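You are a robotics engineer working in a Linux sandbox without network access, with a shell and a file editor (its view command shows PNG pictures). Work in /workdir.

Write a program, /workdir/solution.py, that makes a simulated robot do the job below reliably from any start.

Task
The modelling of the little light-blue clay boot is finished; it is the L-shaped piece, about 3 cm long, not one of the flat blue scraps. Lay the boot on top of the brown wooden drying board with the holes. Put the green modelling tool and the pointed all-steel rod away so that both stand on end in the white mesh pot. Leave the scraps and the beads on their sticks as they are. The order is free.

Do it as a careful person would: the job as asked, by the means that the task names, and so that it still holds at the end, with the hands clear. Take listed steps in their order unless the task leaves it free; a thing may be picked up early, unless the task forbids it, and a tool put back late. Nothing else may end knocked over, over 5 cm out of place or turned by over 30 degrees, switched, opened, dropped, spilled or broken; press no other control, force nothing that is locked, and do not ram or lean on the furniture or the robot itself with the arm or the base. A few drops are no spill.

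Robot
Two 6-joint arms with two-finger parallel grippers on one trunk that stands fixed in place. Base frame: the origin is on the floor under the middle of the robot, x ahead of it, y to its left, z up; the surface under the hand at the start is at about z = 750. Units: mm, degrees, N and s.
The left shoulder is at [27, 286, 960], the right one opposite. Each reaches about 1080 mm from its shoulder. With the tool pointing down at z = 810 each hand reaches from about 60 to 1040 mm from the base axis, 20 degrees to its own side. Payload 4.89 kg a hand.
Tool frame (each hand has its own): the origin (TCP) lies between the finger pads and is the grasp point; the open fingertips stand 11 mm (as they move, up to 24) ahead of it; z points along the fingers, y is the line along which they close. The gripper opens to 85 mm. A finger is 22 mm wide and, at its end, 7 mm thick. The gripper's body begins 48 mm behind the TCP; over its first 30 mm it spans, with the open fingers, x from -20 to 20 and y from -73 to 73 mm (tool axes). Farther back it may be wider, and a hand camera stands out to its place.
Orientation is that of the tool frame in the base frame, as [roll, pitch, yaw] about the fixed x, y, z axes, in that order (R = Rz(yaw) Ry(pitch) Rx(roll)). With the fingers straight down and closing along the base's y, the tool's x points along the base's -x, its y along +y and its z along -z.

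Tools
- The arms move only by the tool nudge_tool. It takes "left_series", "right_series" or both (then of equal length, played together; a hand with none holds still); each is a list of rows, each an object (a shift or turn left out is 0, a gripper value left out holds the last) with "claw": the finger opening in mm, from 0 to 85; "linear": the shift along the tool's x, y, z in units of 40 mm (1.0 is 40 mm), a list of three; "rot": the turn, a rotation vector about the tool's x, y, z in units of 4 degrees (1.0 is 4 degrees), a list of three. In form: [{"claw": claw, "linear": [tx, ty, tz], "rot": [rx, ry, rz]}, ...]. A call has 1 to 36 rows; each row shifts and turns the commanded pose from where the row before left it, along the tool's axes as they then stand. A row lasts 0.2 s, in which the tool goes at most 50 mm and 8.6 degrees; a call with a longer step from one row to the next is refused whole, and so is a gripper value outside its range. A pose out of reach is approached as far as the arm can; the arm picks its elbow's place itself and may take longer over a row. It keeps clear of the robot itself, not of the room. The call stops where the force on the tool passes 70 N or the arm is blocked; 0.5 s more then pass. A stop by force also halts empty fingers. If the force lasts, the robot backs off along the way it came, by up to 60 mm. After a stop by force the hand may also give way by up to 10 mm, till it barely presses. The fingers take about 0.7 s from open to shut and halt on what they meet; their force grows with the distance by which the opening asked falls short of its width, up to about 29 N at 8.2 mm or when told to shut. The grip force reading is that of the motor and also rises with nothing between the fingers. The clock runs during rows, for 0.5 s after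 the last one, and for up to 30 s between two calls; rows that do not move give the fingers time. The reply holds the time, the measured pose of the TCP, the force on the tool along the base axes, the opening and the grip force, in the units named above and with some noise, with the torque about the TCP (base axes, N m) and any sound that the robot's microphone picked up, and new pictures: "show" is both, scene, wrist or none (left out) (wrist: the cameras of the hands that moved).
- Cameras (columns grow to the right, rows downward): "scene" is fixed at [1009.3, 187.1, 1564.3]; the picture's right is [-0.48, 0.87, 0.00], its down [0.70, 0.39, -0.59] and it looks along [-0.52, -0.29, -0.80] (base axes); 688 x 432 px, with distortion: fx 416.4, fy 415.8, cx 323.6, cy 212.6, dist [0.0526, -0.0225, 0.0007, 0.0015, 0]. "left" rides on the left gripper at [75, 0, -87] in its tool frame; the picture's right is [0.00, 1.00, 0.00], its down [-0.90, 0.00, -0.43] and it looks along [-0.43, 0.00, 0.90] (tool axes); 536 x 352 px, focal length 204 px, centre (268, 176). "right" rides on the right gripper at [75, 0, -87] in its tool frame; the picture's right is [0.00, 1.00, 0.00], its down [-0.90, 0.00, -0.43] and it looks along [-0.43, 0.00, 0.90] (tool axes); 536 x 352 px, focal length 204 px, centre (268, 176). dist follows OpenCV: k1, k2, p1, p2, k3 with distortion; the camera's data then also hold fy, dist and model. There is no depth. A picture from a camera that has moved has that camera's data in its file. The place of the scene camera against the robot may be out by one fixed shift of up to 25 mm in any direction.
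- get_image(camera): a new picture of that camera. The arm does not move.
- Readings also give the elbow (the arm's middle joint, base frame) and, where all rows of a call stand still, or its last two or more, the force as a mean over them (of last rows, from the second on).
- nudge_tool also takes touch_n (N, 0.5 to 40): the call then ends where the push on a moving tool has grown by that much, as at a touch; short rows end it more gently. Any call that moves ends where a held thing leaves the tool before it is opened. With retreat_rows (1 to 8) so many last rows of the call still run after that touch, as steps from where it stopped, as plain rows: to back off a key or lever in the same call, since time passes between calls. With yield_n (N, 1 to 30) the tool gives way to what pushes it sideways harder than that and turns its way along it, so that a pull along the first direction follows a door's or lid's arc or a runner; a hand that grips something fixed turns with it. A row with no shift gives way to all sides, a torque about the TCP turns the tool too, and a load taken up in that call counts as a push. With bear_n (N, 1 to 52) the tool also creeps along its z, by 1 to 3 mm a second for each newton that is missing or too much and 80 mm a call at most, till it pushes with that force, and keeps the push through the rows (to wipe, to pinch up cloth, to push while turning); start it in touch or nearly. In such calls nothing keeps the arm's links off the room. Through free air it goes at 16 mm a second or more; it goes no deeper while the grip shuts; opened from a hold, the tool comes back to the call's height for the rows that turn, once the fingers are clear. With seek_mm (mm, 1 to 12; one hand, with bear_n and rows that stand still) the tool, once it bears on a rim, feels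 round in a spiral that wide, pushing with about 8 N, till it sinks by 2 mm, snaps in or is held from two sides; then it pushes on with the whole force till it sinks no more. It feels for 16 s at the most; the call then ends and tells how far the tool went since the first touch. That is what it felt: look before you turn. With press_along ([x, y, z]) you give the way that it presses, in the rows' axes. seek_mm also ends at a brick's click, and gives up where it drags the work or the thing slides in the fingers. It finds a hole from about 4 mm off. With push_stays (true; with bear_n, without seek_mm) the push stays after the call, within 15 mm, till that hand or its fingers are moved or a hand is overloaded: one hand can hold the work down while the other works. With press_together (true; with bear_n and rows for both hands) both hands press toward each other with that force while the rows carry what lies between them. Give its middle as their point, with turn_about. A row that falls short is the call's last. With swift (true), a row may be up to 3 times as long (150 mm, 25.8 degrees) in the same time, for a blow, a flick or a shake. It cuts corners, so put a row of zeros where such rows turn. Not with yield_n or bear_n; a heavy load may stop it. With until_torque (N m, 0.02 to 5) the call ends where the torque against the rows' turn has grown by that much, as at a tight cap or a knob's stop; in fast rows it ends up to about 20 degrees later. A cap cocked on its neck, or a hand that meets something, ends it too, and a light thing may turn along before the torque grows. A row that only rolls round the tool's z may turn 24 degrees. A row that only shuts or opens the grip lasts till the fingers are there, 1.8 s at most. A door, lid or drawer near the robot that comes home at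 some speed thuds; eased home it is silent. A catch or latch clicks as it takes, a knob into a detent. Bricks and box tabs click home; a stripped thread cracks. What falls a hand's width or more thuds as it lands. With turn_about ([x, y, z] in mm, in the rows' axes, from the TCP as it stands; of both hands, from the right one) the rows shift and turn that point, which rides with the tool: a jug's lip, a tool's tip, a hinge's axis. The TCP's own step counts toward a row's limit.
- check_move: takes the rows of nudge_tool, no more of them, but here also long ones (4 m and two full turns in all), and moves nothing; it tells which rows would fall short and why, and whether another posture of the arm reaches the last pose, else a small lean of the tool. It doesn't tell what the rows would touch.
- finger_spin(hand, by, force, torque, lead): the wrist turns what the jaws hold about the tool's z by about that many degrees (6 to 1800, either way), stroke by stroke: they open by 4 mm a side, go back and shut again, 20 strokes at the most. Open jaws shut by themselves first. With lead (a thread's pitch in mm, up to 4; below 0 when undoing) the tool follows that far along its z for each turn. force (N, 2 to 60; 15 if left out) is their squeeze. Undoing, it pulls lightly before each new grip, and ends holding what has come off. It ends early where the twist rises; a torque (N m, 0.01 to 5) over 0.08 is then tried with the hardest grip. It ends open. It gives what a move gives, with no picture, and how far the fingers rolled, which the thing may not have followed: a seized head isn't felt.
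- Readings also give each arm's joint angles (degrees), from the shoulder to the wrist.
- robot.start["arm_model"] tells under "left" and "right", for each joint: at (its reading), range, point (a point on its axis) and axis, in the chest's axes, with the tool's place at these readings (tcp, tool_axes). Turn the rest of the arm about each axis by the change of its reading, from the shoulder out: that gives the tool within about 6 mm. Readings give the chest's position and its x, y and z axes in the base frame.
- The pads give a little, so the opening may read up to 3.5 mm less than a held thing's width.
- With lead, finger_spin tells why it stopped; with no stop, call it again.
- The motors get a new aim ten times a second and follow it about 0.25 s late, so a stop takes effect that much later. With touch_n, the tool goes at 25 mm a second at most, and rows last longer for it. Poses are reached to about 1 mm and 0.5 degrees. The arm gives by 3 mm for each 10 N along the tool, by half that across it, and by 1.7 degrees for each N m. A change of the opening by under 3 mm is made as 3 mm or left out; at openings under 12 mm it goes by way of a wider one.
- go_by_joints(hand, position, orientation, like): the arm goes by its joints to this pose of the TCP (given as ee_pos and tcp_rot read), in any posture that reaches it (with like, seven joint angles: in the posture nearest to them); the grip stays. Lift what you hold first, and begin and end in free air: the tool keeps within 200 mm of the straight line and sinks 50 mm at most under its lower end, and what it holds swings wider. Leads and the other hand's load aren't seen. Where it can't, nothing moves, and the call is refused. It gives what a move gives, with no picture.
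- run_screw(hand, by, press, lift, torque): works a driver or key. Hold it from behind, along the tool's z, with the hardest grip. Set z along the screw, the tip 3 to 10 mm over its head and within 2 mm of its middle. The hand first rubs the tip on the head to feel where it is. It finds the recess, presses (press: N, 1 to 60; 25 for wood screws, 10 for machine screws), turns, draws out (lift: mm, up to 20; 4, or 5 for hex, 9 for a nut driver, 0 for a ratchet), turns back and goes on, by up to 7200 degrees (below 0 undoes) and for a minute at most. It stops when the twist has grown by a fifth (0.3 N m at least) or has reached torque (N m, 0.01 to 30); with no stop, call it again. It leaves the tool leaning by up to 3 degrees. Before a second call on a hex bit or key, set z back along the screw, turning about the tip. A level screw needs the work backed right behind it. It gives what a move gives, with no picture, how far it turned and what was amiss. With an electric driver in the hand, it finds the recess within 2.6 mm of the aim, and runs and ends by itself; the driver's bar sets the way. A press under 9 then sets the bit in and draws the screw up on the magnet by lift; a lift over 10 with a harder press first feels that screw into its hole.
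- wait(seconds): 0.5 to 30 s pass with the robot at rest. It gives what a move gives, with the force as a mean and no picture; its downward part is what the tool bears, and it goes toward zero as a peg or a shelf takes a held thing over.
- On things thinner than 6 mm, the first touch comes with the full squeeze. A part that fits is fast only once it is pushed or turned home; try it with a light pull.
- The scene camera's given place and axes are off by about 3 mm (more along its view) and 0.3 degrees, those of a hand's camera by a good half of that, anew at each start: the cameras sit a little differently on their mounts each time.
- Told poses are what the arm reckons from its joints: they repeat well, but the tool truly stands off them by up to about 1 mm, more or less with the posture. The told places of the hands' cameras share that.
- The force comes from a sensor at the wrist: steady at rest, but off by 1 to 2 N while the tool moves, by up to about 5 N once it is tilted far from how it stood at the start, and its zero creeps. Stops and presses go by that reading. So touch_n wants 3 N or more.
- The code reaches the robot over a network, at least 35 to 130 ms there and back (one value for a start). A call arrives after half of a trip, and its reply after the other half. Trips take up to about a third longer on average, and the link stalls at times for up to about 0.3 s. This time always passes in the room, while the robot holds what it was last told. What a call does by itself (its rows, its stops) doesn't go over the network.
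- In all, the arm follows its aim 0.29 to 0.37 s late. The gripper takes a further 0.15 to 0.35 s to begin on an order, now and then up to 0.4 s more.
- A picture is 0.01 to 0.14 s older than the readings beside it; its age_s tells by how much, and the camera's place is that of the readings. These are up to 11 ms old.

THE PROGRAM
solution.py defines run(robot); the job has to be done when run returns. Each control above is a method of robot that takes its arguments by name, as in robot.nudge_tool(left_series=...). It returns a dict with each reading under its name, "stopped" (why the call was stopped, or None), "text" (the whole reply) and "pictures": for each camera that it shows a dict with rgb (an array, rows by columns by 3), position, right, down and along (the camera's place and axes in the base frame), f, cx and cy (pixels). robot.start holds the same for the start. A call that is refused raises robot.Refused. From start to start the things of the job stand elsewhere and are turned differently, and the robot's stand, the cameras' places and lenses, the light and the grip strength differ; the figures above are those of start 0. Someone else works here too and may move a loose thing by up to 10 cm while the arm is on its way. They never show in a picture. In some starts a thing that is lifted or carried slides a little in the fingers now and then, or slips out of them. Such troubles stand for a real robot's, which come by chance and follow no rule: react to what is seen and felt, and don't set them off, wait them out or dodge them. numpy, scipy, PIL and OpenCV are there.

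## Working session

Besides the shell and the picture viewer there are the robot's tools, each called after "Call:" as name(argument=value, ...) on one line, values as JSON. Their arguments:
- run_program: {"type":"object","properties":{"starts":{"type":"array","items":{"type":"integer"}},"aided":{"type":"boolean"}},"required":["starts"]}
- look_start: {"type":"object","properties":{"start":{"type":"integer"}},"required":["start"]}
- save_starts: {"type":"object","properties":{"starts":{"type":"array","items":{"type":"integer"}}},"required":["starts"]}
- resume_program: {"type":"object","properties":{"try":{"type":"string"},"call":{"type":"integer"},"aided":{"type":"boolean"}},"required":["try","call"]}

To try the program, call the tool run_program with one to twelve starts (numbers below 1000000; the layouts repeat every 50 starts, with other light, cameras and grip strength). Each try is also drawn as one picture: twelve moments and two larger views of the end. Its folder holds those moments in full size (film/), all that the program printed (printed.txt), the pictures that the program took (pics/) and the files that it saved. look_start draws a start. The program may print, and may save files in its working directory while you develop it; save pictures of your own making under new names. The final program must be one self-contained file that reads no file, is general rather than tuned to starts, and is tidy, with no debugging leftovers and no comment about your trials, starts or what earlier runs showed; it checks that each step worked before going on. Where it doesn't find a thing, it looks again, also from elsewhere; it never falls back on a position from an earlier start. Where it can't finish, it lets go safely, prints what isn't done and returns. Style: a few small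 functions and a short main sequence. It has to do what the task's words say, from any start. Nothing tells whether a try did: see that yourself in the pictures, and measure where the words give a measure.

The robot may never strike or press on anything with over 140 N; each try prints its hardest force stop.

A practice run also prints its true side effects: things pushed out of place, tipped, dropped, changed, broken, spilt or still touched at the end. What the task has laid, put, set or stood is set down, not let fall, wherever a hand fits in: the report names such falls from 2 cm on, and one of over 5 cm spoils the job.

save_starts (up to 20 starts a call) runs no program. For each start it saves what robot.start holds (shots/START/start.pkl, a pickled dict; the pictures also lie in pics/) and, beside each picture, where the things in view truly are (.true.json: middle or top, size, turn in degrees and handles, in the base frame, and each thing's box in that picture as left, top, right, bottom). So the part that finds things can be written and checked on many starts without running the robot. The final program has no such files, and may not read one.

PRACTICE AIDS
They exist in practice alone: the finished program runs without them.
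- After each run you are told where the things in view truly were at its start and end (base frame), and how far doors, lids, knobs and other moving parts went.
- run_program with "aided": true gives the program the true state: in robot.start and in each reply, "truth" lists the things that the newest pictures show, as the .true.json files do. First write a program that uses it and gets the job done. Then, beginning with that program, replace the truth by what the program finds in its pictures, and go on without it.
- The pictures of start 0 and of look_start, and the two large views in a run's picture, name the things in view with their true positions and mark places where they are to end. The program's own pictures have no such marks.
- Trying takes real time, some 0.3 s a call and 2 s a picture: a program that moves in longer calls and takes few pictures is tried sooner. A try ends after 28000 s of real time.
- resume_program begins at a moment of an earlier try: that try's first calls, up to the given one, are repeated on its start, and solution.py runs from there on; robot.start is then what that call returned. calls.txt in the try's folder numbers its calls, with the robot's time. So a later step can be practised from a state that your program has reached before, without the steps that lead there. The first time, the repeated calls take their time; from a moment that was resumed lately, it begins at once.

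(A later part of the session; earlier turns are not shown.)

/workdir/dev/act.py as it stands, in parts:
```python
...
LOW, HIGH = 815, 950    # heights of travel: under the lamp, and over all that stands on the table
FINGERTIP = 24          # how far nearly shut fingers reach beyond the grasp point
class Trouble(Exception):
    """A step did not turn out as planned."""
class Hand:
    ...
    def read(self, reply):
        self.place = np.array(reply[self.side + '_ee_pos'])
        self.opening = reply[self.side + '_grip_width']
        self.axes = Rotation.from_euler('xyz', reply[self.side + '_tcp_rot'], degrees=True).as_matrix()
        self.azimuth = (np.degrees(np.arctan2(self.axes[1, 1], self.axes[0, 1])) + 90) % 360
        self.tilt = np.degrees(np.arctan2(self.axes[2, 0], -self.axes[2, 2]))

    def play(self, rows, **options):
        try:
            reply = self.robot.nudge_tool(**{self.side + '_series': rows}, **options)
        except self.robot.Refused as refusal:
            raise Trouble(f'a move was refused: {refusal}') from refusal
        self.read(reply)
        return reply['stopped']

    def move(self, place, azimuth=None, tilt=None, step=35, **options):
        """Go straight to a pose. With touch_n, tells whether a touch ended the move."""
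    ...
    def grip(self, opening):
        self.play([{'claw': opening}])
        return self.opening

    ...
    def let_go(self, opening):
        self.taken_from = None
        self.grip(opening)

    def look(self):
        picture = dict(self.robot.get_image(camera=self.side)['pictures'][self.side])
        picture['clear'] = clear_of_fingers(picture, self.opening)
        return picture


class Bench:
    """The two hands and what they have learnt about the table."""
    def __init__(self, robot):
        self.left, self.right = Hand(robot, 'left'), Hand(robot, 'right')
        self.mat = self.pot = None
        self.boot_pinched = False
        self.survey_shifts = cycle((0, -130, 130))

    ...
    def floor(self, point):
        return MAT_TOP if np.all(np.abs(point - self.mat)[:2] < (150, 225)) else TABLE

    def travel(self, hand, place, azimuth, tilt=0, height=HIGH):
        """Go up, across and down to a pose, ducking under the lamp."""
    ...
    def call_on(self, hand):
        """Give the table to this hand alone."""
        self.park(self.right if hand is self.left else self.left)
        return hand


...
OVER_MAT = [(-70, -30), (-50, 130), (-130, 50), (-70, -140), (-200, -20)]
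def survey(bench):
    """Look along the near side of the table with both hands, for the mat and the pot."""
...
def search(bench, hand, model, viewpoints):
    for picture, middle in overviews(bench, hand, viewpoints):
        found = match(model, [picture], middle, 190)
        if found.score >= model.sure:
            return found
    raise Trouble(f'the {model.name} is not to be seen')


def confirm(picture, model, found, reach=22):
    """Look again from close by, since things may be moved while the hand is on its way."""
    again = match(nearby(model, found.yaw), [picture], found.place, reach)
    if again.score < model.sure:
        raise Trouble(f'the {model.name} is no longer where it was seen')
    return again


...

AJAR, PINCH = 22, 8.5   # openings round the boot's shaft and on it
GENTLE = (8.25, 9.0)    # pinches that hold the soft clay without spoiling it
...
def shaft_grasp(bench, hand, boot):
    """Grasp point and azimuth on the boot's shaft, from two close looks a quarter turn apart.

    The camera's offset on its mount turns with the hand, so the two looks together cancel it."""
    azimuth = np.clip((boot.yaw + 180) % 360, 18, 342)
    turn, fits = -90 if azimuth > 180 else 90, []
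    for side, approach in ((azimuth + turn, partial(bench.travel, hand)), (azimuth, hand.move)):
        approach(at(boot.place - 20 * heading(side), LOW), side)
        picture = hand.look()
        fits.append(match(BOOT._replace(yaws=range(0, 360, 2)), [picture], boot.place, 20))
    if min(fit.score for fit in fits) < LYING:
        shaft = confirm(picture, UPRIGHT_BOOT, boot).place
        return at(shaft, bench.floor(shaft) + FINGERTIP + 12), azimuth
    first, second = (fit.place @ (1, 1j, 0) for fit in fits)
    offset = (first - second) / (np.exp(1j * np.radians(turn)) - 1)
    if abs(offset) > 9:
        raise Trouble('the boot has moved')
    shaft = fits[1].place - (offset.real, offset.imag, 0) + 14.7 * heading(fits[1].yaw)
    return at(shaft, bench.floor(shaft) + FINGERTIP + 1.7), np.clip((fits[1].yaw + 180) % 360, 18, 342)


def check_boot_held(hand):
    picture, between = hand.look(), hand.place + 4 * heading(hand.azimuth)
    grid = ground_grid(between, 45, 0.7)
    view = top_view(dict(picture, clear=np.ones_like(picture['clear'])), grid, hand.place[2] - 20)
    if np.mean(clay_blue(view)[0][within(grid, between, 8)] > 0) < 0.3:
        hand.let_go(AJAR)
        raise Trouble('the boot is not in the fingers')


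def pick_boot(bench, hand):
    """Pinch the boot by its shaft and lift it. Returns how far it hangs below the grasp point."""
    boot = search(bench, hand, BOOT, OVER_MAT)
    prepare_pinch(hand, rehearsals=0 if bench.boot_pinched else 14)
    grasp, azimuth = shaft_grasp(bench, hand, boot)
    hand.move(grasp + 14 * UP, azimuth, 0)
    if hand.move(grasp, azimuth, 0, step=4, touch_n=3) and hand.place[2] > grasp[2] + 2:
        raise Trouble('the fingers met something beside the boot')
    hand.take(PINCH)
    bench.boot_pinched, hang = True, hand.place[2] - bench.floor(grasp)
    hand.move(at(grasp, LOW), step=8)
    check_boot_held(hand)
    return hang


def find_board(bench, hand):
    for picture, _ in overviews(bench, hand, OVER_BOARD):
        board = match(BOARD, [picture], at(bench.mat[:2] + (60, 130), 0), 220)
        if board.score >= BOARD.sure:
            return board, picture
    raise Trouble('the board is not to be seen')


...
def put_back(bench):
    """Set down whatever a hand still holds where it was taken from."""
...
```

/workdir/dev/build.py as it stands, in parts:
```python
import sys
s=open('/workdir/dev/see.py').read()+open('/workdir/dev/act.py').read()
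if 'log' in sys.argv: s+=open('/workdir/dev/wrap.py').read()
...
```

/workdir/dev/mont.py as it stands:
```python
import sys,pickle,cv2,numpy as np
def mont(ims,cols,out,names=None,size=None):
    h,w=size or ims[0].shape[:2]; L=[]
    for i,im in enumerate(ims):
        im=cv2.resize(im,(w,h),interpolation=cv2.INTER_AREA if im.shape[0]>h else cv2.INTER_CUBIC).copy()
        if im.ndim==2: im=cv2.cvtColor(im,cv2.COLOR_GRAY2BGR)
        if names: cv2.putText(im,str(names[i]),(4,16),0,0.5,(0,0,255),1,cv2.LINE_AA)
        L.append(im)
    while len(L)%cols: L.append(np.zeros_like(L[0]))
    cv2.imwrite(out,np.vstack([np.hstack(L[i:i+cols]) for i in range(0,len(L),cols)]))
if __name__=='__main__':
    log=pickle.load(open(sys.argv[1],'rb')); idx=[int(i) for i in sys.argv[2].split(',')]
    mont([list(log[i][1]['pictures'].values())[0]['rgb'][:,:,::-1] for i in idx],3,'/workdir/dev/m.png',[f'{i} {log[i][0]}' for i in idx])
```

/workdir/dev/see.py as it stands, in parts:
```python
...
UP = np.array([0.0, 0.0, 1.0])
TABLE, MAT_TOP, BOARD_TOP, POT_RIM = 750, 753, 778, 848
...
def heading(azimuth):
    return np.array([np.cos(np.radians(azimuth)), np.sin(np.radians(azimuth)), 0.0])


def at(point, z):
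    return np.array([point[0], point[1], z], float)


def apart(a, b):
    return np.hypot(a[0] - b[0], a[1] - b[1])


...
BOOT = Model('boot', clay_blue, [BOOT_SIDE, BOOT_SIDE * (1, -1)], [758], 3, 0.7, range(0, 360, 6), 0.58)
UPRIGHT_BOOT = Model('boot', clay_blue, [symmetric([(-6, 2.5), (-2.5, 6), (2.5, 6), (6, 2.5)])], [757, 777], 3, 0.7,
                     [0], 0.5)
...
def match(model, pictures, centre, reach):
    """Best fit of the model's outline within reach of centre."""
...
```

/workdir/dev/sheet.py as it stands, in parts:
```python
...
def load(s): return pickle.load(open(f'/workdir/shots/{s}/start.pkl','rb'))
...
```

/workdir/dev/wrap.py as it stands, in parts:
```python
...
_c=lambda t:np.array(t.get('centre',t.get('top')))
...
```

```bash
cd /workdir && for r in 009_start8 010_start2 011_start2 012_start2; do echo == $r; wc runs/$r/grip.txt; head -c 1800 runs/$r/grip.txt; done; tail -32 runs/012_start2/solution.py
```

```text
== 009_start8
 11 149 866 runs/009_start8/grip.txt
from 22 [[10.1, 10.1, 10.1], [10.1, 10.1, 10.1], [10.1, 10.1, 10.1], [10.1, 10.1, 10.1], [7.9, 7.9, 7.9], [7.9, 7.9, 7.9], [8.4, 8.4, 8.4]]
from 16 [[8.9, 8.9, 8.9], [9.6, 9.6, 9.6], [9.6, 9.6, 9.6], [8.9, 8.9, 8.9], [10.1, 10.1, 10.1], [10.1, 10.1, 10.1], [7.9, 7.9, 7.9]]
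from 13 [[7.9, 7.9, 7.9], [8.4, 8.4, 8.4], [8.9, 8.9, 8.9], [9.6, 9.6, 9.6], [9.6, 9.6, 9.6], [9.1, 9.1, 9.1], [8.4, 8.4, 8.4]]
moving from 85 [[8.9, 8.9], [9.6, 9.6], [9.6, 9.6]]
moving from 70 [[8.9, 8.9], [9.1, 9.1], [9.6, 9.6]]
moving from 55 [[9.1, 9.1], [9.6, 9.6], [9.6, 9.6]]
moving from 40 [[9.1, 9.1], [7.9, 7.9], [8.4, 8.4]]
moving from 30 [[8.4, 8.4], [9.1, 9.1], [7.9, 7.9]]
moving from 22 [[8.4, 8.4], [8.9, 8.9], [10.1, 10.1]]
ramp [[9.6, 9.6], [8.9, 8.9], [7.9, 7.9], [9.6, 9.6], [9.6, 9.6], [8.9, 8.9]]
small [(10, 8.9), (9.5, 8.9), (9, 8.9), (8.5, 8.9), (8, 8.9), (9, 8.9)]
== 010_start2
  33  227 1841 runs/010_start2/grip.txt
8.6 21.5>9.3 22.3>8.7 21.5>9.6 22.3>8.7 22.0>8.1 22.0>8.4 22.3>8.4 22.3>9.3 22.0>8.4 22.3>8.7
8.8 22.0>9.6 21.5>9.6 21.5>9.3 22.3>8.7 22.0>8.1 22.0>9.6 21.5>9.6 22.3>9.3 22.0>8.4 22.3>8.7
9.0 21.5>9.6 21.5>9.3 22.3>8.4 22.3>9.3 22.0>8.4 22.3>8.4 22.3>9.3 22.0>8.4 22.3>8.7 21.5>9.3
9.2 22.3>8.7 21.5>9.6 22.3>9.3 22.0>9.9 22.0>9.9 22.0>9.9 22.0>9.9 22.0>9.9 22.0>9.9 22.0>9.9
9.4 22.0>9.9 22.0>9.9 22.0>9.9 22.0>9.9 22.0>9.9 22.0>9.9 22.0>9.9 22.0>9.9 22.0>9.9 22.0>9.9
9.6 22.0>9.9 22.0>9.9 22.0>9.9 22.0>9.9 22.0>9.9 22.0>9.9 22.0>9.9 22.0>9.9 22.0>9.9 22.0>9.9
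10 22.0>9.9 22.0>9.9 22.0>9.9 22.0>9.9 22.0>9.9 22.0>9.9 22.0>9.9 22.0>9.9 22.0>9.9 22.0>9.9
11 22.0>10.7 22.0>10.7 22.0>10.7 22.0>10.7 22.0>10.7 22.0>10.7 22.0>10.7 22.0>10.7 22.0>10.7 22.0>10.7
12.5 22.0>11.9 22.0>11.9 22.0>11.9 22.0>11.9 22.0>11.9 22.0>11.9 22.0>11.9 22.0>11.9 22.0>11.9 22.0>11.9
16 22.0>15.9 22.0>15.9 22.0>15.9 22.0>15.9 22.0>15.9 22.0>15.9 22.0>15.9 22.0>15.9 22.0>15.9 22.0>15.9
x4 [8.1, 8.1, 8.4, 8.7, 9.6, 9.6, 9.3, 8.4, 8.7, 9.6]
t: 295.8
left_ee_pos: [399.5, 214.3, 1015.9]
left_tcp_rot: [180.0, 0.0, 179.9]
left_ft_force: [0.7, 0.0, 0.3]
left_mean force: [0.5, -0.08, 0.12]
left_moment: [0.01, 0.09, 0.0]
left_grip_width: 9.6
left_gripper_force: 0.1
left_joint angles: [11.5, -13.7, 0.0, 120.8, 107.0, 90.0, 11.4]
left_elbow: [-39.8, 432.9, 1373.1]
right_ee_pos: [399.7, -334.9, 1060.9]
right_tcp_rot: [-180.0, -0.1, -180.0]
right_ft_force: [-0.1, -0.3, 0.5]
right_mean force: [-0.05, -0.28, 0.58]
right_moment: [0.04, -0.03, -0.01]
right_grip_width: 85.3
right_gripper_force: 0.1
right_joint angles: [-8.4, -22.8, 0.0, 120.0, 97.1, 90.0, -8.4]
right_elbow: [-101.9, -388.9, 1352.2]
left joints allow a turn about the tool's z of: [180.0, -160.0]
chest position: [-0.0, -0.1, 960.0]
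chest axes: [[1.0, 0.0,== 011_start2
 14 100 852 runs/011_start2/grip.txt
18.0 0.0 18.0>9.9 18.0>9.9 18.0>9.9 18.0>9.9
18.5 0.0 18.8>9.9 18.8>9.9 18.8>9.9 18.8>9.9
19.0 0.0 18.8>9.9 18.8>9.9 18.8>9.9 18.8>9.9
19.5 0.0 20.0>9.9 20.0>9.9 20.0>9.9 20.0>9.9
20.0 0.0 20.0>9.9 20.0>9.9 20.0>9.9 20.0>9.9
20.5 0.0 20.9>9.9 20.9>9.9 20.9>9.9 20.9>9.9
21.0 0.0 20.9>9.9 20.9>9.9 20.9>9.9 20.9>9.9
21.5 0.0 22.0>9.9 22.0>9.9 22.0>9.9 22.0>9.9
22.0 0.0 22.0>9.9 22.0>9.9 22.0>9.9 22.0>9.9
22.5 0.0 22.9>9.9 22.9>9.9 22.9>9.9 22.9>9.9
23.0 0.0 22.9>9.9 22.9>9.9 22.9>9.9 22.9>9.9
23.5 0.0 24.1>9.9 24.1>9.9 24.1>9.9 24.1>9.9
24.0 0.0 24.1>9.9 24.1>9.9 24.1>9.9 24.1>9.9
24.5 0.0 24.9>9.9 24.9>9.9 24.9>9.9 24.9>9.9
7.0:22.0>6.1 7.25:22.0>8.1 7.5:22.0>8.1 7.75:22.0>8.1 8.0:22.0>8.1 8.25:22.0>8.1 8.5:22.0>8.1 8.75:22.0>8.1 9.0:22.0>9.9 9.25:22.0>9.9 9.5:22.0>9.9 9.75:22.0>9.9 10.0:22.0>9.9 10.25:22.0>9.9 10.5:22.0>10.7 10.75:22.0>10.7 == 012_start2
 19 134 856 runs/012_start2/grip.txt
8.5 22.0>8.1 22.0>8.1 22.0>8.1 22.0>8.1 22.0>8.1 22.0>8.1 22.0>8.4 22.3>8.7 21.5>7.5
8.5 22.0>8.1 22.0>8.1 22.0>8.1 22.0>8.1 22.0>8.1 22.0>8.1 22.0>8.4 22.3>8.7 21.5>9.3
8.5 22.0>8.1 22.0>8.1 22.0>8.1 22.0>8.1 22.0>8.1 22.0>8.1 22.0>8.4 22.3>8.7 21.5>7.5
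shut,22,pre 1 [(0.0, 22.0, 9.9), (0.0, 22.0, 9.9)]
shut,22,pre 2 [(2.0, 22.0, 9.9), (2.0, 22.0, 9.9)]
shut,22,pre 3 [(2.0, 22.0, 9.9), (2.0, 22.0, 9.9)]
shut,22,pre 4 [(4.1, 22.0, 9.9), (4.1, 22.0, 9.9)]
shut,22,pre 5 [(6.1, 22.0, 9.9), (6.1, 22.0, 9.9)]
shut,22,pre 6 [(6.1, 22.0, 9.9), (6.1, 22.0, 9.9)]
shut,22,pre 7 [(6.1, 22.0, 9.9), (6.1, 22.0, 9.9)]
shut,22,pre 8 [(8.1, 22.0, 9.9), (8.1, 22.0, 9.9)]
shut,pre 3 2.0 22.0 9.9
shut,pre 4 4.1 22.0 9.9
shut,pre 5 6.1 22.0 9.9
shut,pre 6 6.1 22.0 9.9
shut,pre 7 8.1 22.0 9.9
shut,pre 8 8.1 22.0 9.9
shut,pre 9 9.9 22.0 9.9
shut,pre 10 9.9 22.0 9.9
    best=(-9,)
    for yaw in range(0,360,2):
        h=heading(yaw)[:2]; P=BOOT@np.array([h,[-h[1],h[0]]])/res+65
        k=np.zeros((131,131),np.uint8); cv2.fillPoly(k,[np.round(P*16).astype(np.int32)],1,shift=4)
        ring=cv2.dilate(k,np.ones((13,13)))-k
        sc=cv2.filter2D(m,-1,(k/k.sum()-ring/ring.sum()).astype(np.float32)/2)
        i,j=np.unravel_index(sc.argmax(),sc.shape)
        if sc[i,j]>best[0]: best=(sc[i,j],np.array([X[i,j],Y[i,j],758]),yaw)
    print('   boot fit',best,T['creased clay boot'],file=F)
    return best[1:]
def work(robot):
    L,R=Hand(robot,'left'),Hand(robot,'right')
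    for h in (R,L): h.go([400,h.p[1],h.p[2]],tag='back')
    out=open('grip.txt','w')
    def rows(ws,move=False):
        L.take(robot.nudge_tool(left_series=[dict(claw=w,linear=[0.003*move,0,0]) for w in ws])); return L.w
    for ask in (8.5,8.5,8.5):
        rows([0]); r=[]
        for i in range(9):
            a=rows([22]); r.append((a,rows([ask])))
        print(ask,' '.join(f'{a}>{b}' for a,b in r),file=out)
    for pre in (1,2,3,4,5,6,7,8):
        r=[]
        for i in range(2):
            rows([0]); rows([22]); z=rows([pre]); a=rows([22]); r.append((z,a,rows([9])))
        print('shut,22,pre',pre,r,file=out)
    for pre in (3,4,5,6,7,8,9,10):
        rows([0]); z=rows([pre]); a=rows([22]); print('shut,pre',pre,z,a,rows([9]),file=out)
    out.close()
def run(robot):
    try: work(robot)
    finally: pickle.dump(LOG,open('log.pkl','wb')); F.close()
```

```bash
cd /workdir && cp solution.py dev/solution_rev3_log.py && cat > dev/exp1.py <<'E'

def _exp(robot):
    out=open('exp.txt','w')
    bench=Bench(robot); survey(bench); hand=bench.call_on(bench.left)
    boot=search(bench,hand,BOOT,OVER_MAT); hand.grip(AJAR)
    def fit(side,place):
        hand.move(at(place-20*heading(side),LOW),side,0)
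        return match(BOOT._replace(yaws=range(20,50,2),outlines=BOOT.outlines[:1]),[hand.look()],place,20)
    az=(boot.yaw+180)%360
    bench.travel(hand,at(boot.place-20*heading(az-90),LOW),az-90)
    a=fit(az-90,boot.place); b=fit(az,boot.place)
    off=((a.place-b.place)@(1,1j,0))/(np.exp(1j*np.radians(-90))-1); off=np.array([off.real,off.imag,0])
    print('offset',off,file=out)
    plan=[('g',14.5,d) for d in (0,1.5,-1.5,3,-3)]+[('g',a,0) for a in (12.5,16.5,11,18)]+[('g',14.5,d) for d in (4.5,-4.5)]+[('f',14.5,d) for d in (0,1,-1,2,-2,3,-3)]+[('f',a,0) for a in (12.5,16.5)]
    for kind,along,lat in plan:
        if b.score<0.68: print('shape lost',b.score,file=out); break
        if kind=='g':
            n=0
            while hand.opening<22.25 and n<25: hand.grip(8.5); hand.grip(22); n+=1
        else: hand.grip(0); hand.grip(22); n=0
        g=b.place-off+along*heading(b.yaw)+lat*heading(b.yaw+90); g=at(g,MAT_TOP+FINGERTIP+1.7); azz=(b.yaw+180)%360
        hand.move(g+14*UP,azz,0); touched=hand.move(g,azz,0,step=4,touch_n=3)
        t0=_c(_T['creased clay boot']); e=hand.place-t0; aj=hand.opening; z=hand.place[2]
        stop=hand.play([{'claw':9.6 if kind=='g' else 8.5}]); w=hand.opening
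        held=None; note=''
        if w<9.45 and not stop:
            try:
                hand.move(g+20*UP,step=8); hand.move(g+20*UP-50*heading(0)); hand.move(g+20*UP)
            except Trouble as tr: note=str(tr)
            hand.look(); t1=_T['creased clay boot']; held=_c(t1)[2]-t0[2]-(hand.place[2]-z)
            hand.move(g,step=3,touch_n=3)
        hand.grip(22); hand.move(at(g,LOW),step=10)
        yaw0=b.yaw; b=fit(az,b.place)
        print(kind,along,lat,f'| stirs {n} ajar {aj} w {w} along {e@heading(yaw0):.1f} lat {e@heading(yaw0+90):.1f} z {z} sag {held} {"STOP" if stop else ""} {note} | score {b.score:.2f} yaw {b.yaw} pic {len(_LOG)-1}',file=out,flush=True)
_run=_exp
E
python - <<'E'
s=''.join(open('/workdir/dev/'+f).read() for f in ('see.py','act.py','wrap.py','exp1.py'))
open('/workdir/solution.py','w').write(s)
E
```

```text
(no output)
```

Call:
run_program(starts=[11,29,15,6], aided=true)

```text
start 11: the program ran to its end; ended at 118 s after 88 calls; force stops 0; side effects: none; picture: runs/018_start11/film.png
truly, at the start (base frame, mm): creased clay boot middle [653.0, -28.0, 758.0]; wooden drying board middle [768.0, 106.0, 765.0], turned -108.0 degrees; green modelling tool middle [583.0, -78.0, 756.0], turned 37.0 degrees; pot top [367.0, -312.0, 754.0], turned -15.0 degrees; steel detail rod middle [644.0, -120.0, 756.0], turned 36.0 degrees; pink clay bead middle [770.0, 92.0, 837.0], turned -108.0 degrees; beige clay bead middle [786.0, 138.0, 837.0], turned -108.0 degrees; tablet next key middle [657.0, -318.0, 852.0], slid to -0.0 (shut 0.0, open 1.0); tablet back key middle [645.0, -306.0, 827.0], slid to -0.0 (shut 0.0, open 1.0); bead bowl middle [540.0, -340.0, 767.0], turned -90.0 degrees; pink bead stick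 middle [771.0, 92.0, 796.0], turned -108.0 degrees; beige bead stick middle [787.0, 139.0, 796.0], turned -108.0 degrees; brush pot middle [367.0, -312.0, 799.0], turned -15.0 degrees; blue clay tub lid middle [745.0, 285.0, 792.0], turned -98.0 degrees; large display base middle [600.0, -460.0, 802.0], turned -90.0 degrees; black clay ball middle [638.0, 275.0, 765.0]
truly, at the end (base frame, mm): creased clay boot middle [651.0, -26.0, 758.0]; wooden drying board middle [768.0, 106.0, 765.0], turned -108.0 degrees; green modelling tool middle [583.0, -78.0, 756.0], turned 37.0 degrees; steel detail rod middle [644.0, -120.0, 756.0], turned 36.0 degrees; clay trimming middle [674.0, -41.0, 754.0], turned -90.0 degrees; oval clay offcut middle [698.0, 14.0, 755.0]; grey craft mat middle [665.0, -49.0, 751.0], turned -90.0 degrees; clay trimming middle [702.0, -31.0, 754.0], turned -90.0 degrees; clay trimming middle [651.0, -59.0, 753.0], turned -90.0 degrees; big clay offcut middle [652.0, -77.0, 755.0]; pointed clay offcut middle [585.0, 21.0, 755.0]; pink bead stick middle [771.0, 92.0, 796.0], turned -108.0 degrees; pink clay bead middle [770.0, 92.0, 837.0], turned -108.0 degrees; clay trimming middle [549.0, 80.0, 754.0], turned -90.0 degrees; clay trimming middle [570.0, 120.0, 753.0], turned -90.0 degrees; beige clay bead middle [786.0, 138.0, 837.0], turned -108.0 degrees
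truly, parts that move: tablet next key slides from 0 (shut) to 1 (open) mm: -0 at the start, -0 to -0 on the way, -0 at the end; tablet back key slides from 0 (shut) to 1 (open) mm: -0 at the start, -0 to -0 on the way, -0 at the end; turntable plate turns from 0 (shut) to 360 (open) degrees: -0 at the start, -0 to -0 on the way, -0 at the end; tablet holder turns from 0 (shut) to -45 (open) degrees: 0.1 at the start, 0.1 to 0.1 on the way, 0.1 at the end; tablet case stand turns from 0 (shut) to -40 (open) degrees: 0 at the start, 0 to 0 on the way, 0 at the end; lamp head turns from 0 (shut) to 30 (open) degrees: 15 at the start, 15 to 15 on the way, 15 at the end; tablet power key slides from 0 (shut) to 1 (open) mm: -0 at the start, -0 to -0 on the way, -0 at the end

start 29: the program ran to its end; ended at 133 s after 102 calls; force stops 0; side effects: none; picture: runs/018_start29/film.png
truly, at the start (base frame, mm): creased clay boot middle [703.0, -28.0, 758.0]; wooden drying board middle [818.0, 106.0, 765.0], turned -108.0 degrees; green modelling tool middle [633.0, -78.0, 756.0], turned 37.0 degrees; pot top [469.0, -216.0, 754.0], turned -154.0 degrees; steel detail rod middle [694.0, -120.0, 756.0], turned 36.0 degrees; tablet next key middle [707.0, -318.0, 852.0], slid to -0.0 (shut 0.0, open 1.0); tablet back key middle [695.0, -306.0, 827.0], slid to -0.0 (shut 0.0, open 1.0); blue clay tub lid middle [795.0, 285.0, 792.0], turned -98.0 degrees; lamp head middle [802.0, -140.0, 1115.0], turned to 15.0 degrees (shut 0.0, open 30.0); black clay ball middle [688.0, 275.0, 765.0]; pink clay ball middle [680.0, 345.0, 768.0]; blue clay ball middle [615.0, 285.0, 769.0]; white tablet middle [758.0, -244.0, 818.0], turned -136.0 degrees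; beige clay bead middle [836.0, 138.0, 837.0], turned -108.0 degrees; tablet holder middle [761.0, -247.0, 817.0], turned to 0.1 degrees (shut 0.0, open -45.0); large display base middle [650.0, -460.0, 802.0], turned -90.0 degrees
truly, at the end (base frame, mm): creased clay boot middle [696.0, -30.0, 758.0]; wooden drying board middle [818.0, 106.0, 765.0], turned -108.0 degrees; green modelling tool middle [633.0, -78.0, 756.0], turned 37.0 degrees; pot top [469.0, -216.0, 754.0], turned -154.0 degrees; steel detail rod middle [694.0, -120.0, 756.0], turned 36.0 degrees; clay trimming middle [724.0, -42.0, 754.0], turned -90.0 degrees; oval clay offcut middle [748.0, 14.0, 755.0]; grey craft mat middle [715.0, -49.0, 751.0], turned -90.0 degrees; clay trimming middle [752.0, -32.0, 754.0], turned -90.0 degrees; clay trimming middle [701.0, -59.0, 753.0], turned -90.0 degrees; big clay offcut middle [702.0, -77.0, 755.0]; pointed clay offcut middle [635.0, 21.0, 755.0]; clay trimming middle [599.0, 80.0, 754.0], turned -90.0 degrees; clay trimming middle [620.0, 120.0, 753.0], turned -90.0 degrees; pink ball stylus middle [909.0, 9.0, 755.0], turned -85.0 degrees; pink tablet case middle [728.0, -212.0, 756.0], turned -136.0 degrees
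truly, parts that move: tablet next key slides from 0 (shut) to 1 (open) mm: -0 at the start, -0 to -0 on the way, -0 at the end; tablet back key slides from 0 (shut) to 1 (open) mm: -0 at the start, -0 to -0 on the way, -0 at the end; lamp head turns from 0 (shut) to 30 (open) degrees: 15 at the start, 15 to 15 on the way, 15 at the end; tablet holder turns from 0 (shut) to -45 (open) degrees: 0.1 at the start, 0.1 to 0.1 on the way, 0.1 at the end; turntable plate turns from 0 (shut) to 360 (open) degrees: -0 at the start, -0 to -0 on the way, -0 at the end; tablet case stand turns from 0 (shut) to -40 (open) degrees: 0 at the start, 0 to 0 on the way, 0 at the end; tablet power key slides from 0 (shut) to 1 (open) mm: -0 at the start, -0 to -0 on the way, -0 at the end

start 15: the program ran to its end; ended at 123 s after 99 calls; force stops 0; side effects: none; picture: runs/018_start15/film.png
truly, at the start (base frame, mm): creased clay boot middle [603.0, 122.0, 758.0]; wooden drying board middle [718.0, 256.0, 765.0], turned -108.0 degrees; green modelling tool middle [533.0, 72.0, 756.0], turned 37.0 degrees; steel detail rod middle [594.0, 30.0, 756.0], turned 36.0 degrees; tablet next key middle [607.0, -168.0, 852.0], slid to -0.0 (shut 0.0, open 1.0); tablet back key middle [595.0, -156.0, 827.0], slid to -0.0 (shut 0.0, open 1.0); white tablet middle [658.0, -94.0, 818.0], turned -136.0 degrees; tablet holder middle [661.0, -97.0, 817.0], turned to 0.1 degrees (shut 0.0, open -45.0); pink clay bead middle [720.0, 242.0, 837.0], turned -108.0 degrees; beige clay bead middle [736.0, 288.0, 837.0], turned -108.0 degrees; tablet case stand middle [674.0, -111.0, 794.0], turned to 0.0 degrees (shut 0.0, open -40.0); lamp head middle [702.0, 10.0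, 1115.0], turned to 15.0 degrees (shut 0.0, open 30.0); tablet power key middle [577.0, -137.0, 787.0], slid to -0.0 (shut 0.0, open 1.0); pink bead stick middle [721.0, 242.0, 796.0], turned -108.0 degrees; beige bead stick middle [737.0, 289.0, 796.0], turned -108.0 degrees; rinse glass middle [715.0, -275.0, 792.0], turned -90.0 degrees
truly, at the end (base frame, mm): creased clay boot middle [599.0, 124.0, 758.0]; wooden drying board middle [718.0, 256.0, 765.0], turned -108.0 degrees; green modelling tool middle [533.0, 72.0, 756.0], turned 37.0 degrees; pot top [284.0, -271.0, 754.0], turned 40.0 degrees; steel detail rod middle [594.0, 30.0, 756.0], turned 36.0 degrees; clay trimming middle [624.0, 108.0, 754.0], turned -90.0 degrees; oval clay offcut middle [648.0, 164.0, 755.0]; grey craft mat middle [615.0, 101.0, 751.0], turned -90.0 degrees; clay trimming middle [601.0, 91.0, 753.0], turned -90.0 degrees; big clay offcut middle [602.0, 73.0, 755.0]; pointed clay offcut middle [535.0, 171.0, 755.0]; pink clay bead middle [720.0, 242.0, 837.0], turned -108.0 degrees; clay trimming middle [499.0, 230.0, 754.0], turned -90.0 degrees; clay trimming middle [520.0, 270.0, 753.0], turned -90.0 degrees; beige clay bead middle [736.0, 288.0, 837.0], turned -108.0 degrees; pink ball stylus middle [809.0, 159.0, 755.0], turned -85.0 degrees
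truly, parts that move: tablet next key slides from 0 (shut) to 1 (open) mm: -0 at the start, -0 to -0 on the way, -0 at the end; tablet back key slides from 0 (shut) to 1 (open) mm: -0 at the start, -0 to -0 on the way, -0 at the end; tablet holder turns from 0 (shut) to -45 (open) degrees: 0.1 at the start, 0.1 to 0.1 on the way, 0.1 at the end; tablet case stand turns from 0 (shut) to -40 (open) degrees: 0 at the start, 0 to 0 on the way, 0 at the end; lamp head turns from 0 (shut) to 30 (open) degrees: 15 at the start, 15 to 15 on the way, 15 at the end; tablet power key slides from 0 (shut) to 1 (open) mm: -0 at the start, -0 to -0 on the way, -0 at the end; turntable plate turns from 0 (shut) to 360 (open) degrees: -0 at the start, -0 to -0 on the way, -0 at the end

start 6: the program ran to its end; ended at 95 s after 77 calls; force stops 0; side effects: none; picture: runs/018_start6/film.png
truly, at the start (base frame, mm): creased clay boot middle [603.0, 22.0, 758.0]; wooden drying board middle [718.0, 156.0, 765.0], turned -108.0 degrees; green modelling tool middle [533.0, -28.0, 756.0], turned 37.0 degrees; pot top [254.0, 37.0, 754.0], turned -53.0 degrees; steel detail rod middle [594.0, -70.0, 756.0], turned 36.0 degrees; tablet next key middle [607.0, -268.0, 852.0], slid to -0.0 (shut 0.0, open 1.0); tablet back key middle [595.0, -256.0, 827.0], slid to -0.0 (shut 0.0, open 1.0); blue clay tub lid middle [695.0, 335.0, 792.0], turned -98.0 degrees; white clay tub lid middle [700.0, 440.0, 792.0], turned -90.0 degrees; white tablet middle [658.0, -194.0, 818.0], turned -136.0 degrees; tablet holder middle [661.0, -197.0, 817.0], turned to 0.1 degrees (shut 0.0, open -45.0); lamp head middle [702.0, -90.0, 1115.0], turned to 15.0 degrees (shut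 0.0, open 30.0); black clay tub lid middle [795.0, 385.0, 792.0], turned -90.0 degrees; tablet power key middle [577.0, -237.0, 787.0], slid to -0.0 (shut 0.0, open 1.0); white clay tub middle [700.0, 440.0, 772.0], turned -90.0 degrees; pink clay ball middle [580.0, 395.0, 768.0]
truly, at the end (base frame, mm): creased clay boot middle [600.0, 23.0, 758.0]; wooden drying board middle [718.0, 156.0, 765.0], turned -108.0 degrees; green modelling tool middle [533.0, -28.0, 756.0], turned 37.0 degrees; pot top [254.0, 37.0, 754.0], turned -53.0 degrees; steel detail rod middle [594.0, -70.0, 756.0], turned 36.0 degrees; clay trimming middle [624.0, 8.0, 754.0], turned -90.0 degrees; grey craft mat middle [615.0, 1.0, 751.0], turned -90.0 degrees; clay trimming middle [652.0, 18.0, 754.0], turned -90.0 degrees; oval clay offcut middle [648.0, 64.0, 755.0]; clay trimming middle [601.0, -9.0, 753.0], turned -90.0 degrees; big clay offcut middle [602.0, -27.0, 755.0]; pointed clay offcut middle [535.0, 71.0, 755.0]; pink clay bead middle [720.0, 142.0, 837.0], turned -108.0 degrees; clay trimming middle [499.0, 130.0, 754.0], turned -90.0 degrees; beige clay bead middle [736.0, 188.0, 837.0], turned -108.0 degrees; pink tablet case middle [628.0, -162.0, 756.0], turned -136.0 degrees
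truly, parts that move: tablet next key slides from 0 (shut) to 1 (open) mm: -0 at the start, -0 to -0 on the way, -0 at the end; tablet back key slides from 0 (shut) to 1 (open) mm: -0 at the start, -0 to -0 on the way, -0 at the end; tablet holder turns from 0 (shut) to -45 (open) degrees: 0.1 at the start, 0.1 to 0.1 on the way, 0.1 at the end; lamp head turns from 0 (shut) to 30 (open) degrees: 15 at the start, 15 to 15 on the way, 15 at the end; tablet power key slides from 0 (shut) to 1 (open) mm: -0 at the start, -0 to -0 on the way, -0 at the end; tablet case stand turns from 0 (shut) to -40 (open) degrees: 0 at the start, 0 to 0 on the way, 0 at the end; turntable plate turns from 0 (shut) to 360 (open) degrees: -0 at the start, -0 to -0 on the way, -0 at the end
```

```bash
cd /workdir && for d in runs/018*; do echo == $d; cat $d/exp.txt; done; python - <<'E'
import pickle,glob,sys,numpy as np
sys.path.insert(0,'/workdir/dev')
from mont import mont
ims=[];names=[]
for d in sorted(glob.glob('/workdir/runs/018*')):
    log=pickle.load(open(d+'/log.pkl','rb'))
    for i in range(len(log)-6,len(log)):
        ims.append(list(log[i][1]['pictures'].values())[0]['rgb'][130:250,208:328,::-1]); names.append(d[-2:]+f' {i}')
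mont(ims,6,'/workdir/dev/m.png',names,(250,250))
E
```

```text
== runs/018_start11
offset [-2.8  2.8  0. ]
g 14.5 0 | stirs 3 ajar 22.4 w 8.8 along 15.5 lat 4.9 z 778.8 sag -0.10000000000002274   | score 0.85 yaw 34 pic 6
g 14.5 1.5 | stirs 1 ajar 22.4 w 8.8 along 16.1 lat 6.5 z 778.5 sag -0.7000000000000455   | score 0.85 yaw 44 pic 8
g 14.5 -1.5 | stirs 5 ajar 22.4 w 8.8 along 16.0 lat 2.8 z 778.2 sag -0.7999999999999545   | score 0.85 yaw 46 pic 10
g 14.5 3 | stirs 2 ajar 22.4 w 8.8 along 16.6 lat 8.1 z 779.7 sag -0.39999999999997726   | score 0.66 yaw 48 pic 12
shape lost 0.6564279794692993
== runs/018_start15
offset [1.  0.4 0. ]
g 14.5 0 | stirs 5 ajar 22.3 w 10.3 along 16.6 lat 4.3 z 778.4 sag None   | score 0.83 yaw 20 pic 5
g 14.5 1.5 | stirs 0 ajar 22.3 w 10.3 along 16.8 lat 5.7 z 779.2 sag None   | score 0.84 yaw 26 pic 6
g 14.5 -1.5 | stirs 0 ajar 22.3 w 10.3 along 16.1 lat 4.4 z 779.1 sag None   | score 0.83 yaw 26 pic 7
g 14.5 3 | stirs 0 ajar 22.3 w 10.3 along 15.7 lat 8.5 z 779.4 sag None   | score 0.84 yaw 38 pic 8
g 14.5 -3 | stirs 0 ajar 22.3 w 10.3 along 16.6 lat 2.5 z 779.0 sag None   | score 0.83 yaw 38 pic 9
g 12.5 0 | stirs 0 ajar 22.3 w 10.3 along 14.5 lat 3.9 z 778.6 sag None   | score 0.84 yaw 38 pic 10
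g 16.5 0 | stirs 0 ajar 22.3 w 10.3 along 18.6 lat 3.4 z 778.2 sag None   | score 0.84 yaw 44 pic 11
g 11 0 | stirs 0 ajar 22.1 w 10.3 along 12.9 lat 5.3 z 778.7 sag None   | score 0.84 yaw 42 pic 12
g 18 0 | stirs 0 ajar 22.3 w 10.3 along 20.3 lat 5.2 z 778.7 sag None   | score 0.84 yaw 42 pic 13
g 14.5 4.5 | stirs 0 ajar 22.3 w 10.3 along 17.6 lat 9.2 z 779.3 sag None   | score 0.65 yaw 48 pic 14
shape lost 0.6533949375152588
== runs/018_start29
offset [-0.   2.8  0. ]
g 14.5 0 | stirs 2 ajar 22.4 w 10.4 along 15.1 lat 4.0 z 778.6 sag None   | score 0.85 yaw 34 pic 5
g 14.5 1.5 | stirs 0 ajar 22.4 w 10.4 along 16.2 lat 6.3 z 778.6 sag None   | score 0.86 yaw 42 pic 6
g 14.5 -1.5 | stirs 0 ajar 22.4 w 10.4 along 15.3 lat 2.1 z 778.5 sag None   | score 0.85 yaw 38 pic 7
g 14.5 3 | stirs 0 ajar 22.4 w 10.4 along 15.9 lat 7.6 z 779.4 sag None   | score 0.82 yaw 48 pic 8
g 14.5 -3 | stirs 0 ajar 22.4 w 10.4 along 16.8 lat 2.0 z 778.5 sag None   | score 0.85 yaw 48 pic 9
g 12.5 0 | stirs 0 ajar 22.4 w 10.4 along 14.1 lat 5.1 z 778.7 sag None   | score 0.83 yaw 48 pic 10
g 16.5 0 | stirs 0 ajar 22.1 w 9.9 along 17.3 lat 5.4 z 779.2 sag None   | score 0.82 yaw 48 pic 11
g 11 0 | stirs 1 ajar 22.4 w 9.1 along 12.7 lat 5.0 z 779.6 sag 0.20000000000004547   | score 0.85 yaw 46 pic 13
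g 18 0 | stirs 2 ajar 22.4 w 8.8 along 19.7 lat 5.0 z 779.0 sag -19.399999999999977   | score 0.66 yaw 44 pic 15
shape lost 0.6631696820259094
== runs/018_start6
offset [-1.4 -2.8  0. ]
g 14.5 0 | stirs 2 ajar 22.3 w 8.7 along 14.0 lat 5.2 z 777.9 sag 0.2999999999999545   | score 0.82 yaw 38 pic 6
g 14.5 1.5 | stirs 1 ajar 22.3 w 9.3 along 16.0 lat 6.2 z 778.3 sag -0.900000000000091   | score 0.83 yaw 46 pic 8
g 14.5 -1.5 | stirs 1 ajar 22.3 w 8.7 along 16.9 lat 3.8 z 779.0 sag -0.39999999999997726   | score 0.81 yaw 46 pic 10
g 14.5 3 | stirs 1 ajar 22.3 w 8.7 along 16.3 lat 7.8 z 778.4 sag 0.0   | score 0.66 yaw 48 pic 12
shape lost 0.6553714871406555
```

View /workdir/dev/m.png

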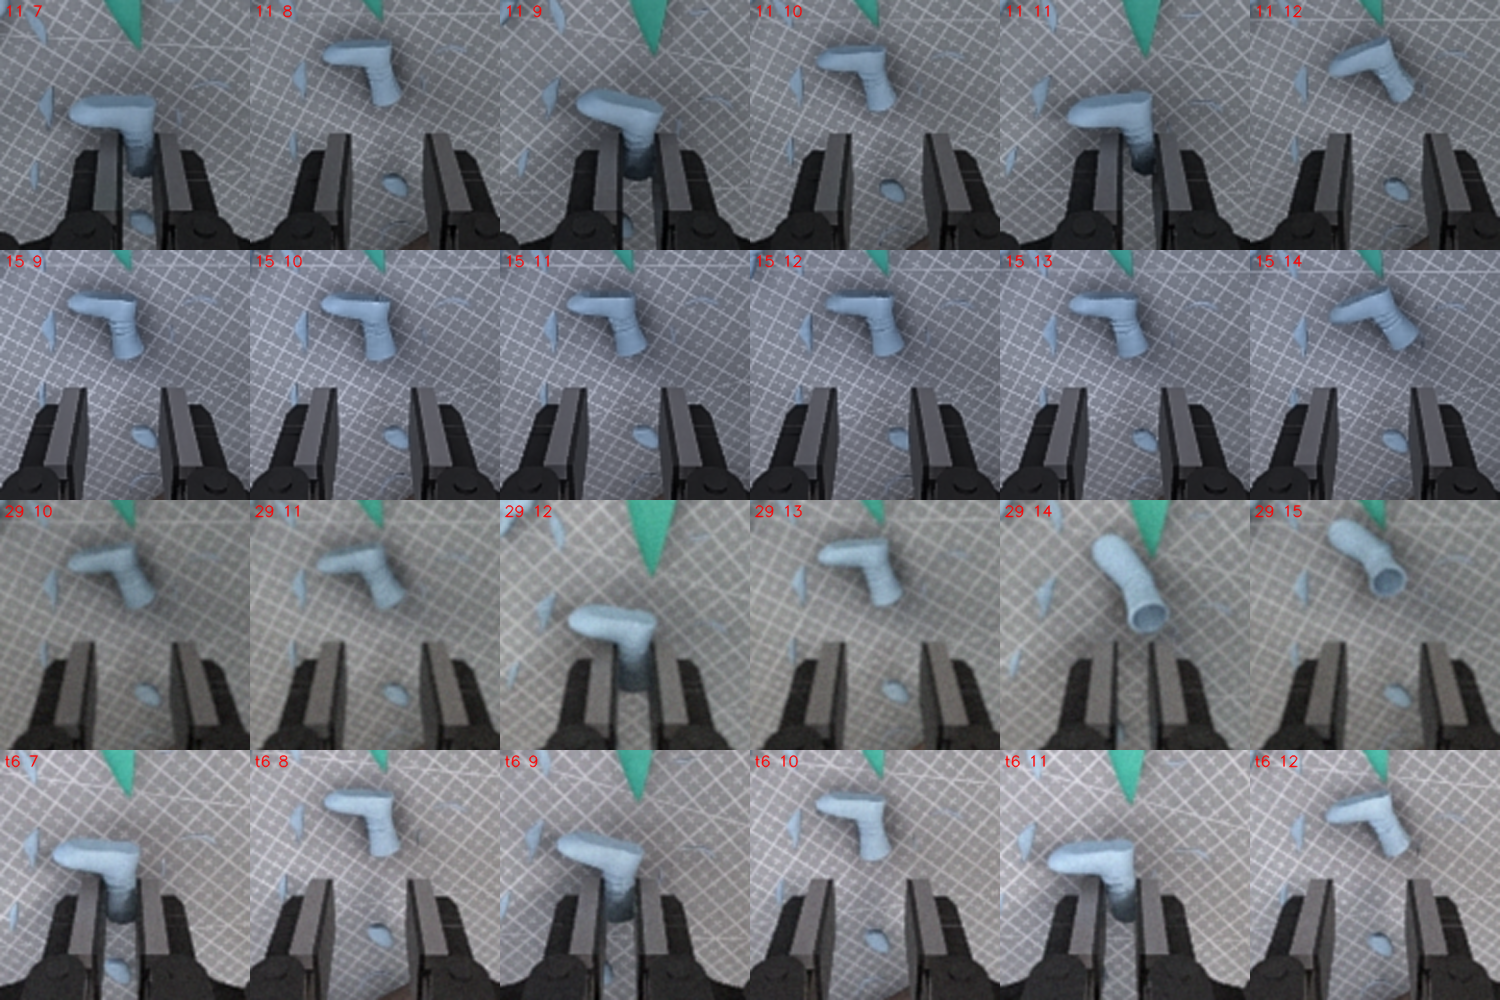

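```bash
cd /workdir && python - <<'E'
s=open('dev/act.py').read()
a=s.index("AJAR, PINCH = 22"); b=s.index("def check_boot_held")
s=s[:a]+'''AJAR = 22               # opening round the boot's shaft
PINCH = 9.6             # opening to ask for on it: the fingers end within 1 mm of that, which leaves no dent
LOOSE = 9.45            # a pinch that ends wider than this does not hold
LYING = 0.71            # least close-up score of a boot that lies on its side


def prepare_pinch(hand):
    """Leave the fingers ajar so that their next closing is likely to hold. Returns the opening to ask for.

    The fingers close in steps of 2 mm from where they stand, and working them in the air shifts that place."""
    narrower = PINCH - 1.1
    for _ in range(20):
        hand.grip(narrower)
        if hand.grip(AJAR) > AJAR + 0.25:
            return PINCH
    return narrower


def shaft_grasp(bench, hand, boot):
    """Grasp point and azimuth on the boot's shaft, from two close looks a quarter turn apart.

    The camera's offset on its mount turns with the hand, so the two looks together cancel it."""
    azimuth = np.clip((boot.yaw + 180) % 360, 18, 342)
    turn, fits = -90 if azimuth > 180 else 90, []
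    for side, approach in ((azimuth + turn, partial(bench.travel, hand, height=LOW)), (azimuth, hand.move)):
        approach(at(boot.place - 20 * heading(side), LOW), side)
        picture = hand.look()
        fits.append(match(BOOT._replace(yaws=range(0, 360, 2)), [picture], boot.place, 20))
    if np.mean([fit.score for fit in fits]) < LYING:
        shaft = confirm(picture, UPRIGHT_BOOT, boot).place
        return at(shaft, bench.floor(shaft) + FINGERTIP + 12), azimuth
    first, second = (fit.place @ (1, 1j, 0) for fit in fits)
    offset = (first - second) / (np.exp(1j * np.radians(turn)) - 1)
    if abs(offset) > 9:
        raise Trouble('the boot has moved')
    shaft = fits[1].place - (offset.real, offset.imag, 0) + 13 * heading(fits[1].yaw)
    return at(shaft, bench.floor(shaft) + FINGERTIP + 1.7), np.clip((fits[1].yaw + 180) % 360, 18, 342)


'''.replace("partial(bench.travel, hand, height=LOW)","partial(bench.travel, hand)")+s[b:]
a=s.index("def pick_boot"); b=s.index("def find_board")
s=s[:a]+'''def pick_boot(bench, hand):
    """Pinch the boot by its shaft and lift it. Returns how far it hangs below the grasp point."""
    boot = search(bench, hand, BOOT, OVER_MAT)
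    for _ in range(5):
        pinch = prepare_pinch(hand)
        grasp, azimuth = shaft_grasp(bench, hand, boot)
        hand.move(grasp + 14 * UP, azimuth, 0)
        if hand.move(grasp, azimuth, 0, step=4, touch_n=3) and hand.place[2] > grasp[2] + 2:
            raise Trouble('the fingers met something beside the boot')
        if hand.take(pinch) < LOOSE:
            hang = hand.place[2] - bench.floor(grasp)
            hand.move(at(grasp, LOW), step=8)
            check_boot_held(hand)
            return hang
        hand.let_go(AJAR)
        hand.move(at(grasp, LOW), step=10)
    raise Trouble('the pinch stays too loose')


'''+s[b:]
s=s.replace("        self.boot_pinched = False\n","")
open('dev/act.py','w').write(s)
E
cat > dev/exp2.py <<'E'

def _exp(robot):
    out=open('exp.txt','w'); rng=np.random.default_rng(int(robot.start['left_ee_pos'][0]*10))
    bench=Bench(robot); survey(bench); hand=bench.call_on(bench.left)
    take=Hand.take; rec=[]
    def spy(self,o):
        e=self.place-_c(_T['creased clay boot']); az=self.azimuth-180; w=take(self,o)
        rec.append(f'w {w} al {e@heading(az):.1f} lat {e@heading(az+90):.1f} z {self.place[2]:.0f} az {self.azimuth:.0f}'); return w
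    Hand.take=spy
    for i in range(12):
        rec.clear()
        try:
            hang=pick_boot(bench,hand); az=np.clip(hand.azimuth+rng.uniform(-90,90),30,330)
            spot=bench.mat+(-25+rng.uniform(-12,12),80+rng.uniform(-12,12),0)
            bench.travel(hand,at(spot,MAT_TOP+hang+12),az,height=LOW); check_boot_held(hand); p=len(_LOG)-1
            hand.move(at(spot,MAT_TOP+hang+0.3),step=3,touch_n=3); hand.let_go(AJAR)
            if i in (3,8):
                g=hand.place-7*heading(hand.azimuth); hand.move(g+14*UP)
                for k in range(5):
                    pinch=prepare_pinch(hand); hand.move(g,step=4,touch_n=3)
                    w=hand.grip(pinch)
                    if w<LOOSE: break
                    hand.grip(AJAR); hand.move(g+14*UP)
                hand.move(g+22*UP,step=8); hand.move(g+22*UP-30*heading(hand.azimuth)); hand.move(g,step=3,touch_n=3) if _c(_T['creased clay boot'])[2]>768 else 0; hand.grip(AJAR)
            hand.move(at(hand.place,LOW+15),step=10)
            print(i,' | '.join(rec),'ok pic',p,'z',_c(_T['creased clay boot'])[2],file=out,flush=True)
        except Trouble as t:
            print(i,' | '.join(rec),'TROUBLE',t,'pic',len(_LOG)-1,file=out,flush=True); put_back(bench)
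_run=_exp
E
python - <<'E'
s=''.join(open('/workdir/dev/'+f).read() for f in ('see.py','act.py','wrap.py','exp2.py'))
open('/workdir/solution.py','w').write(s)
E
```

```text
(no output)
```

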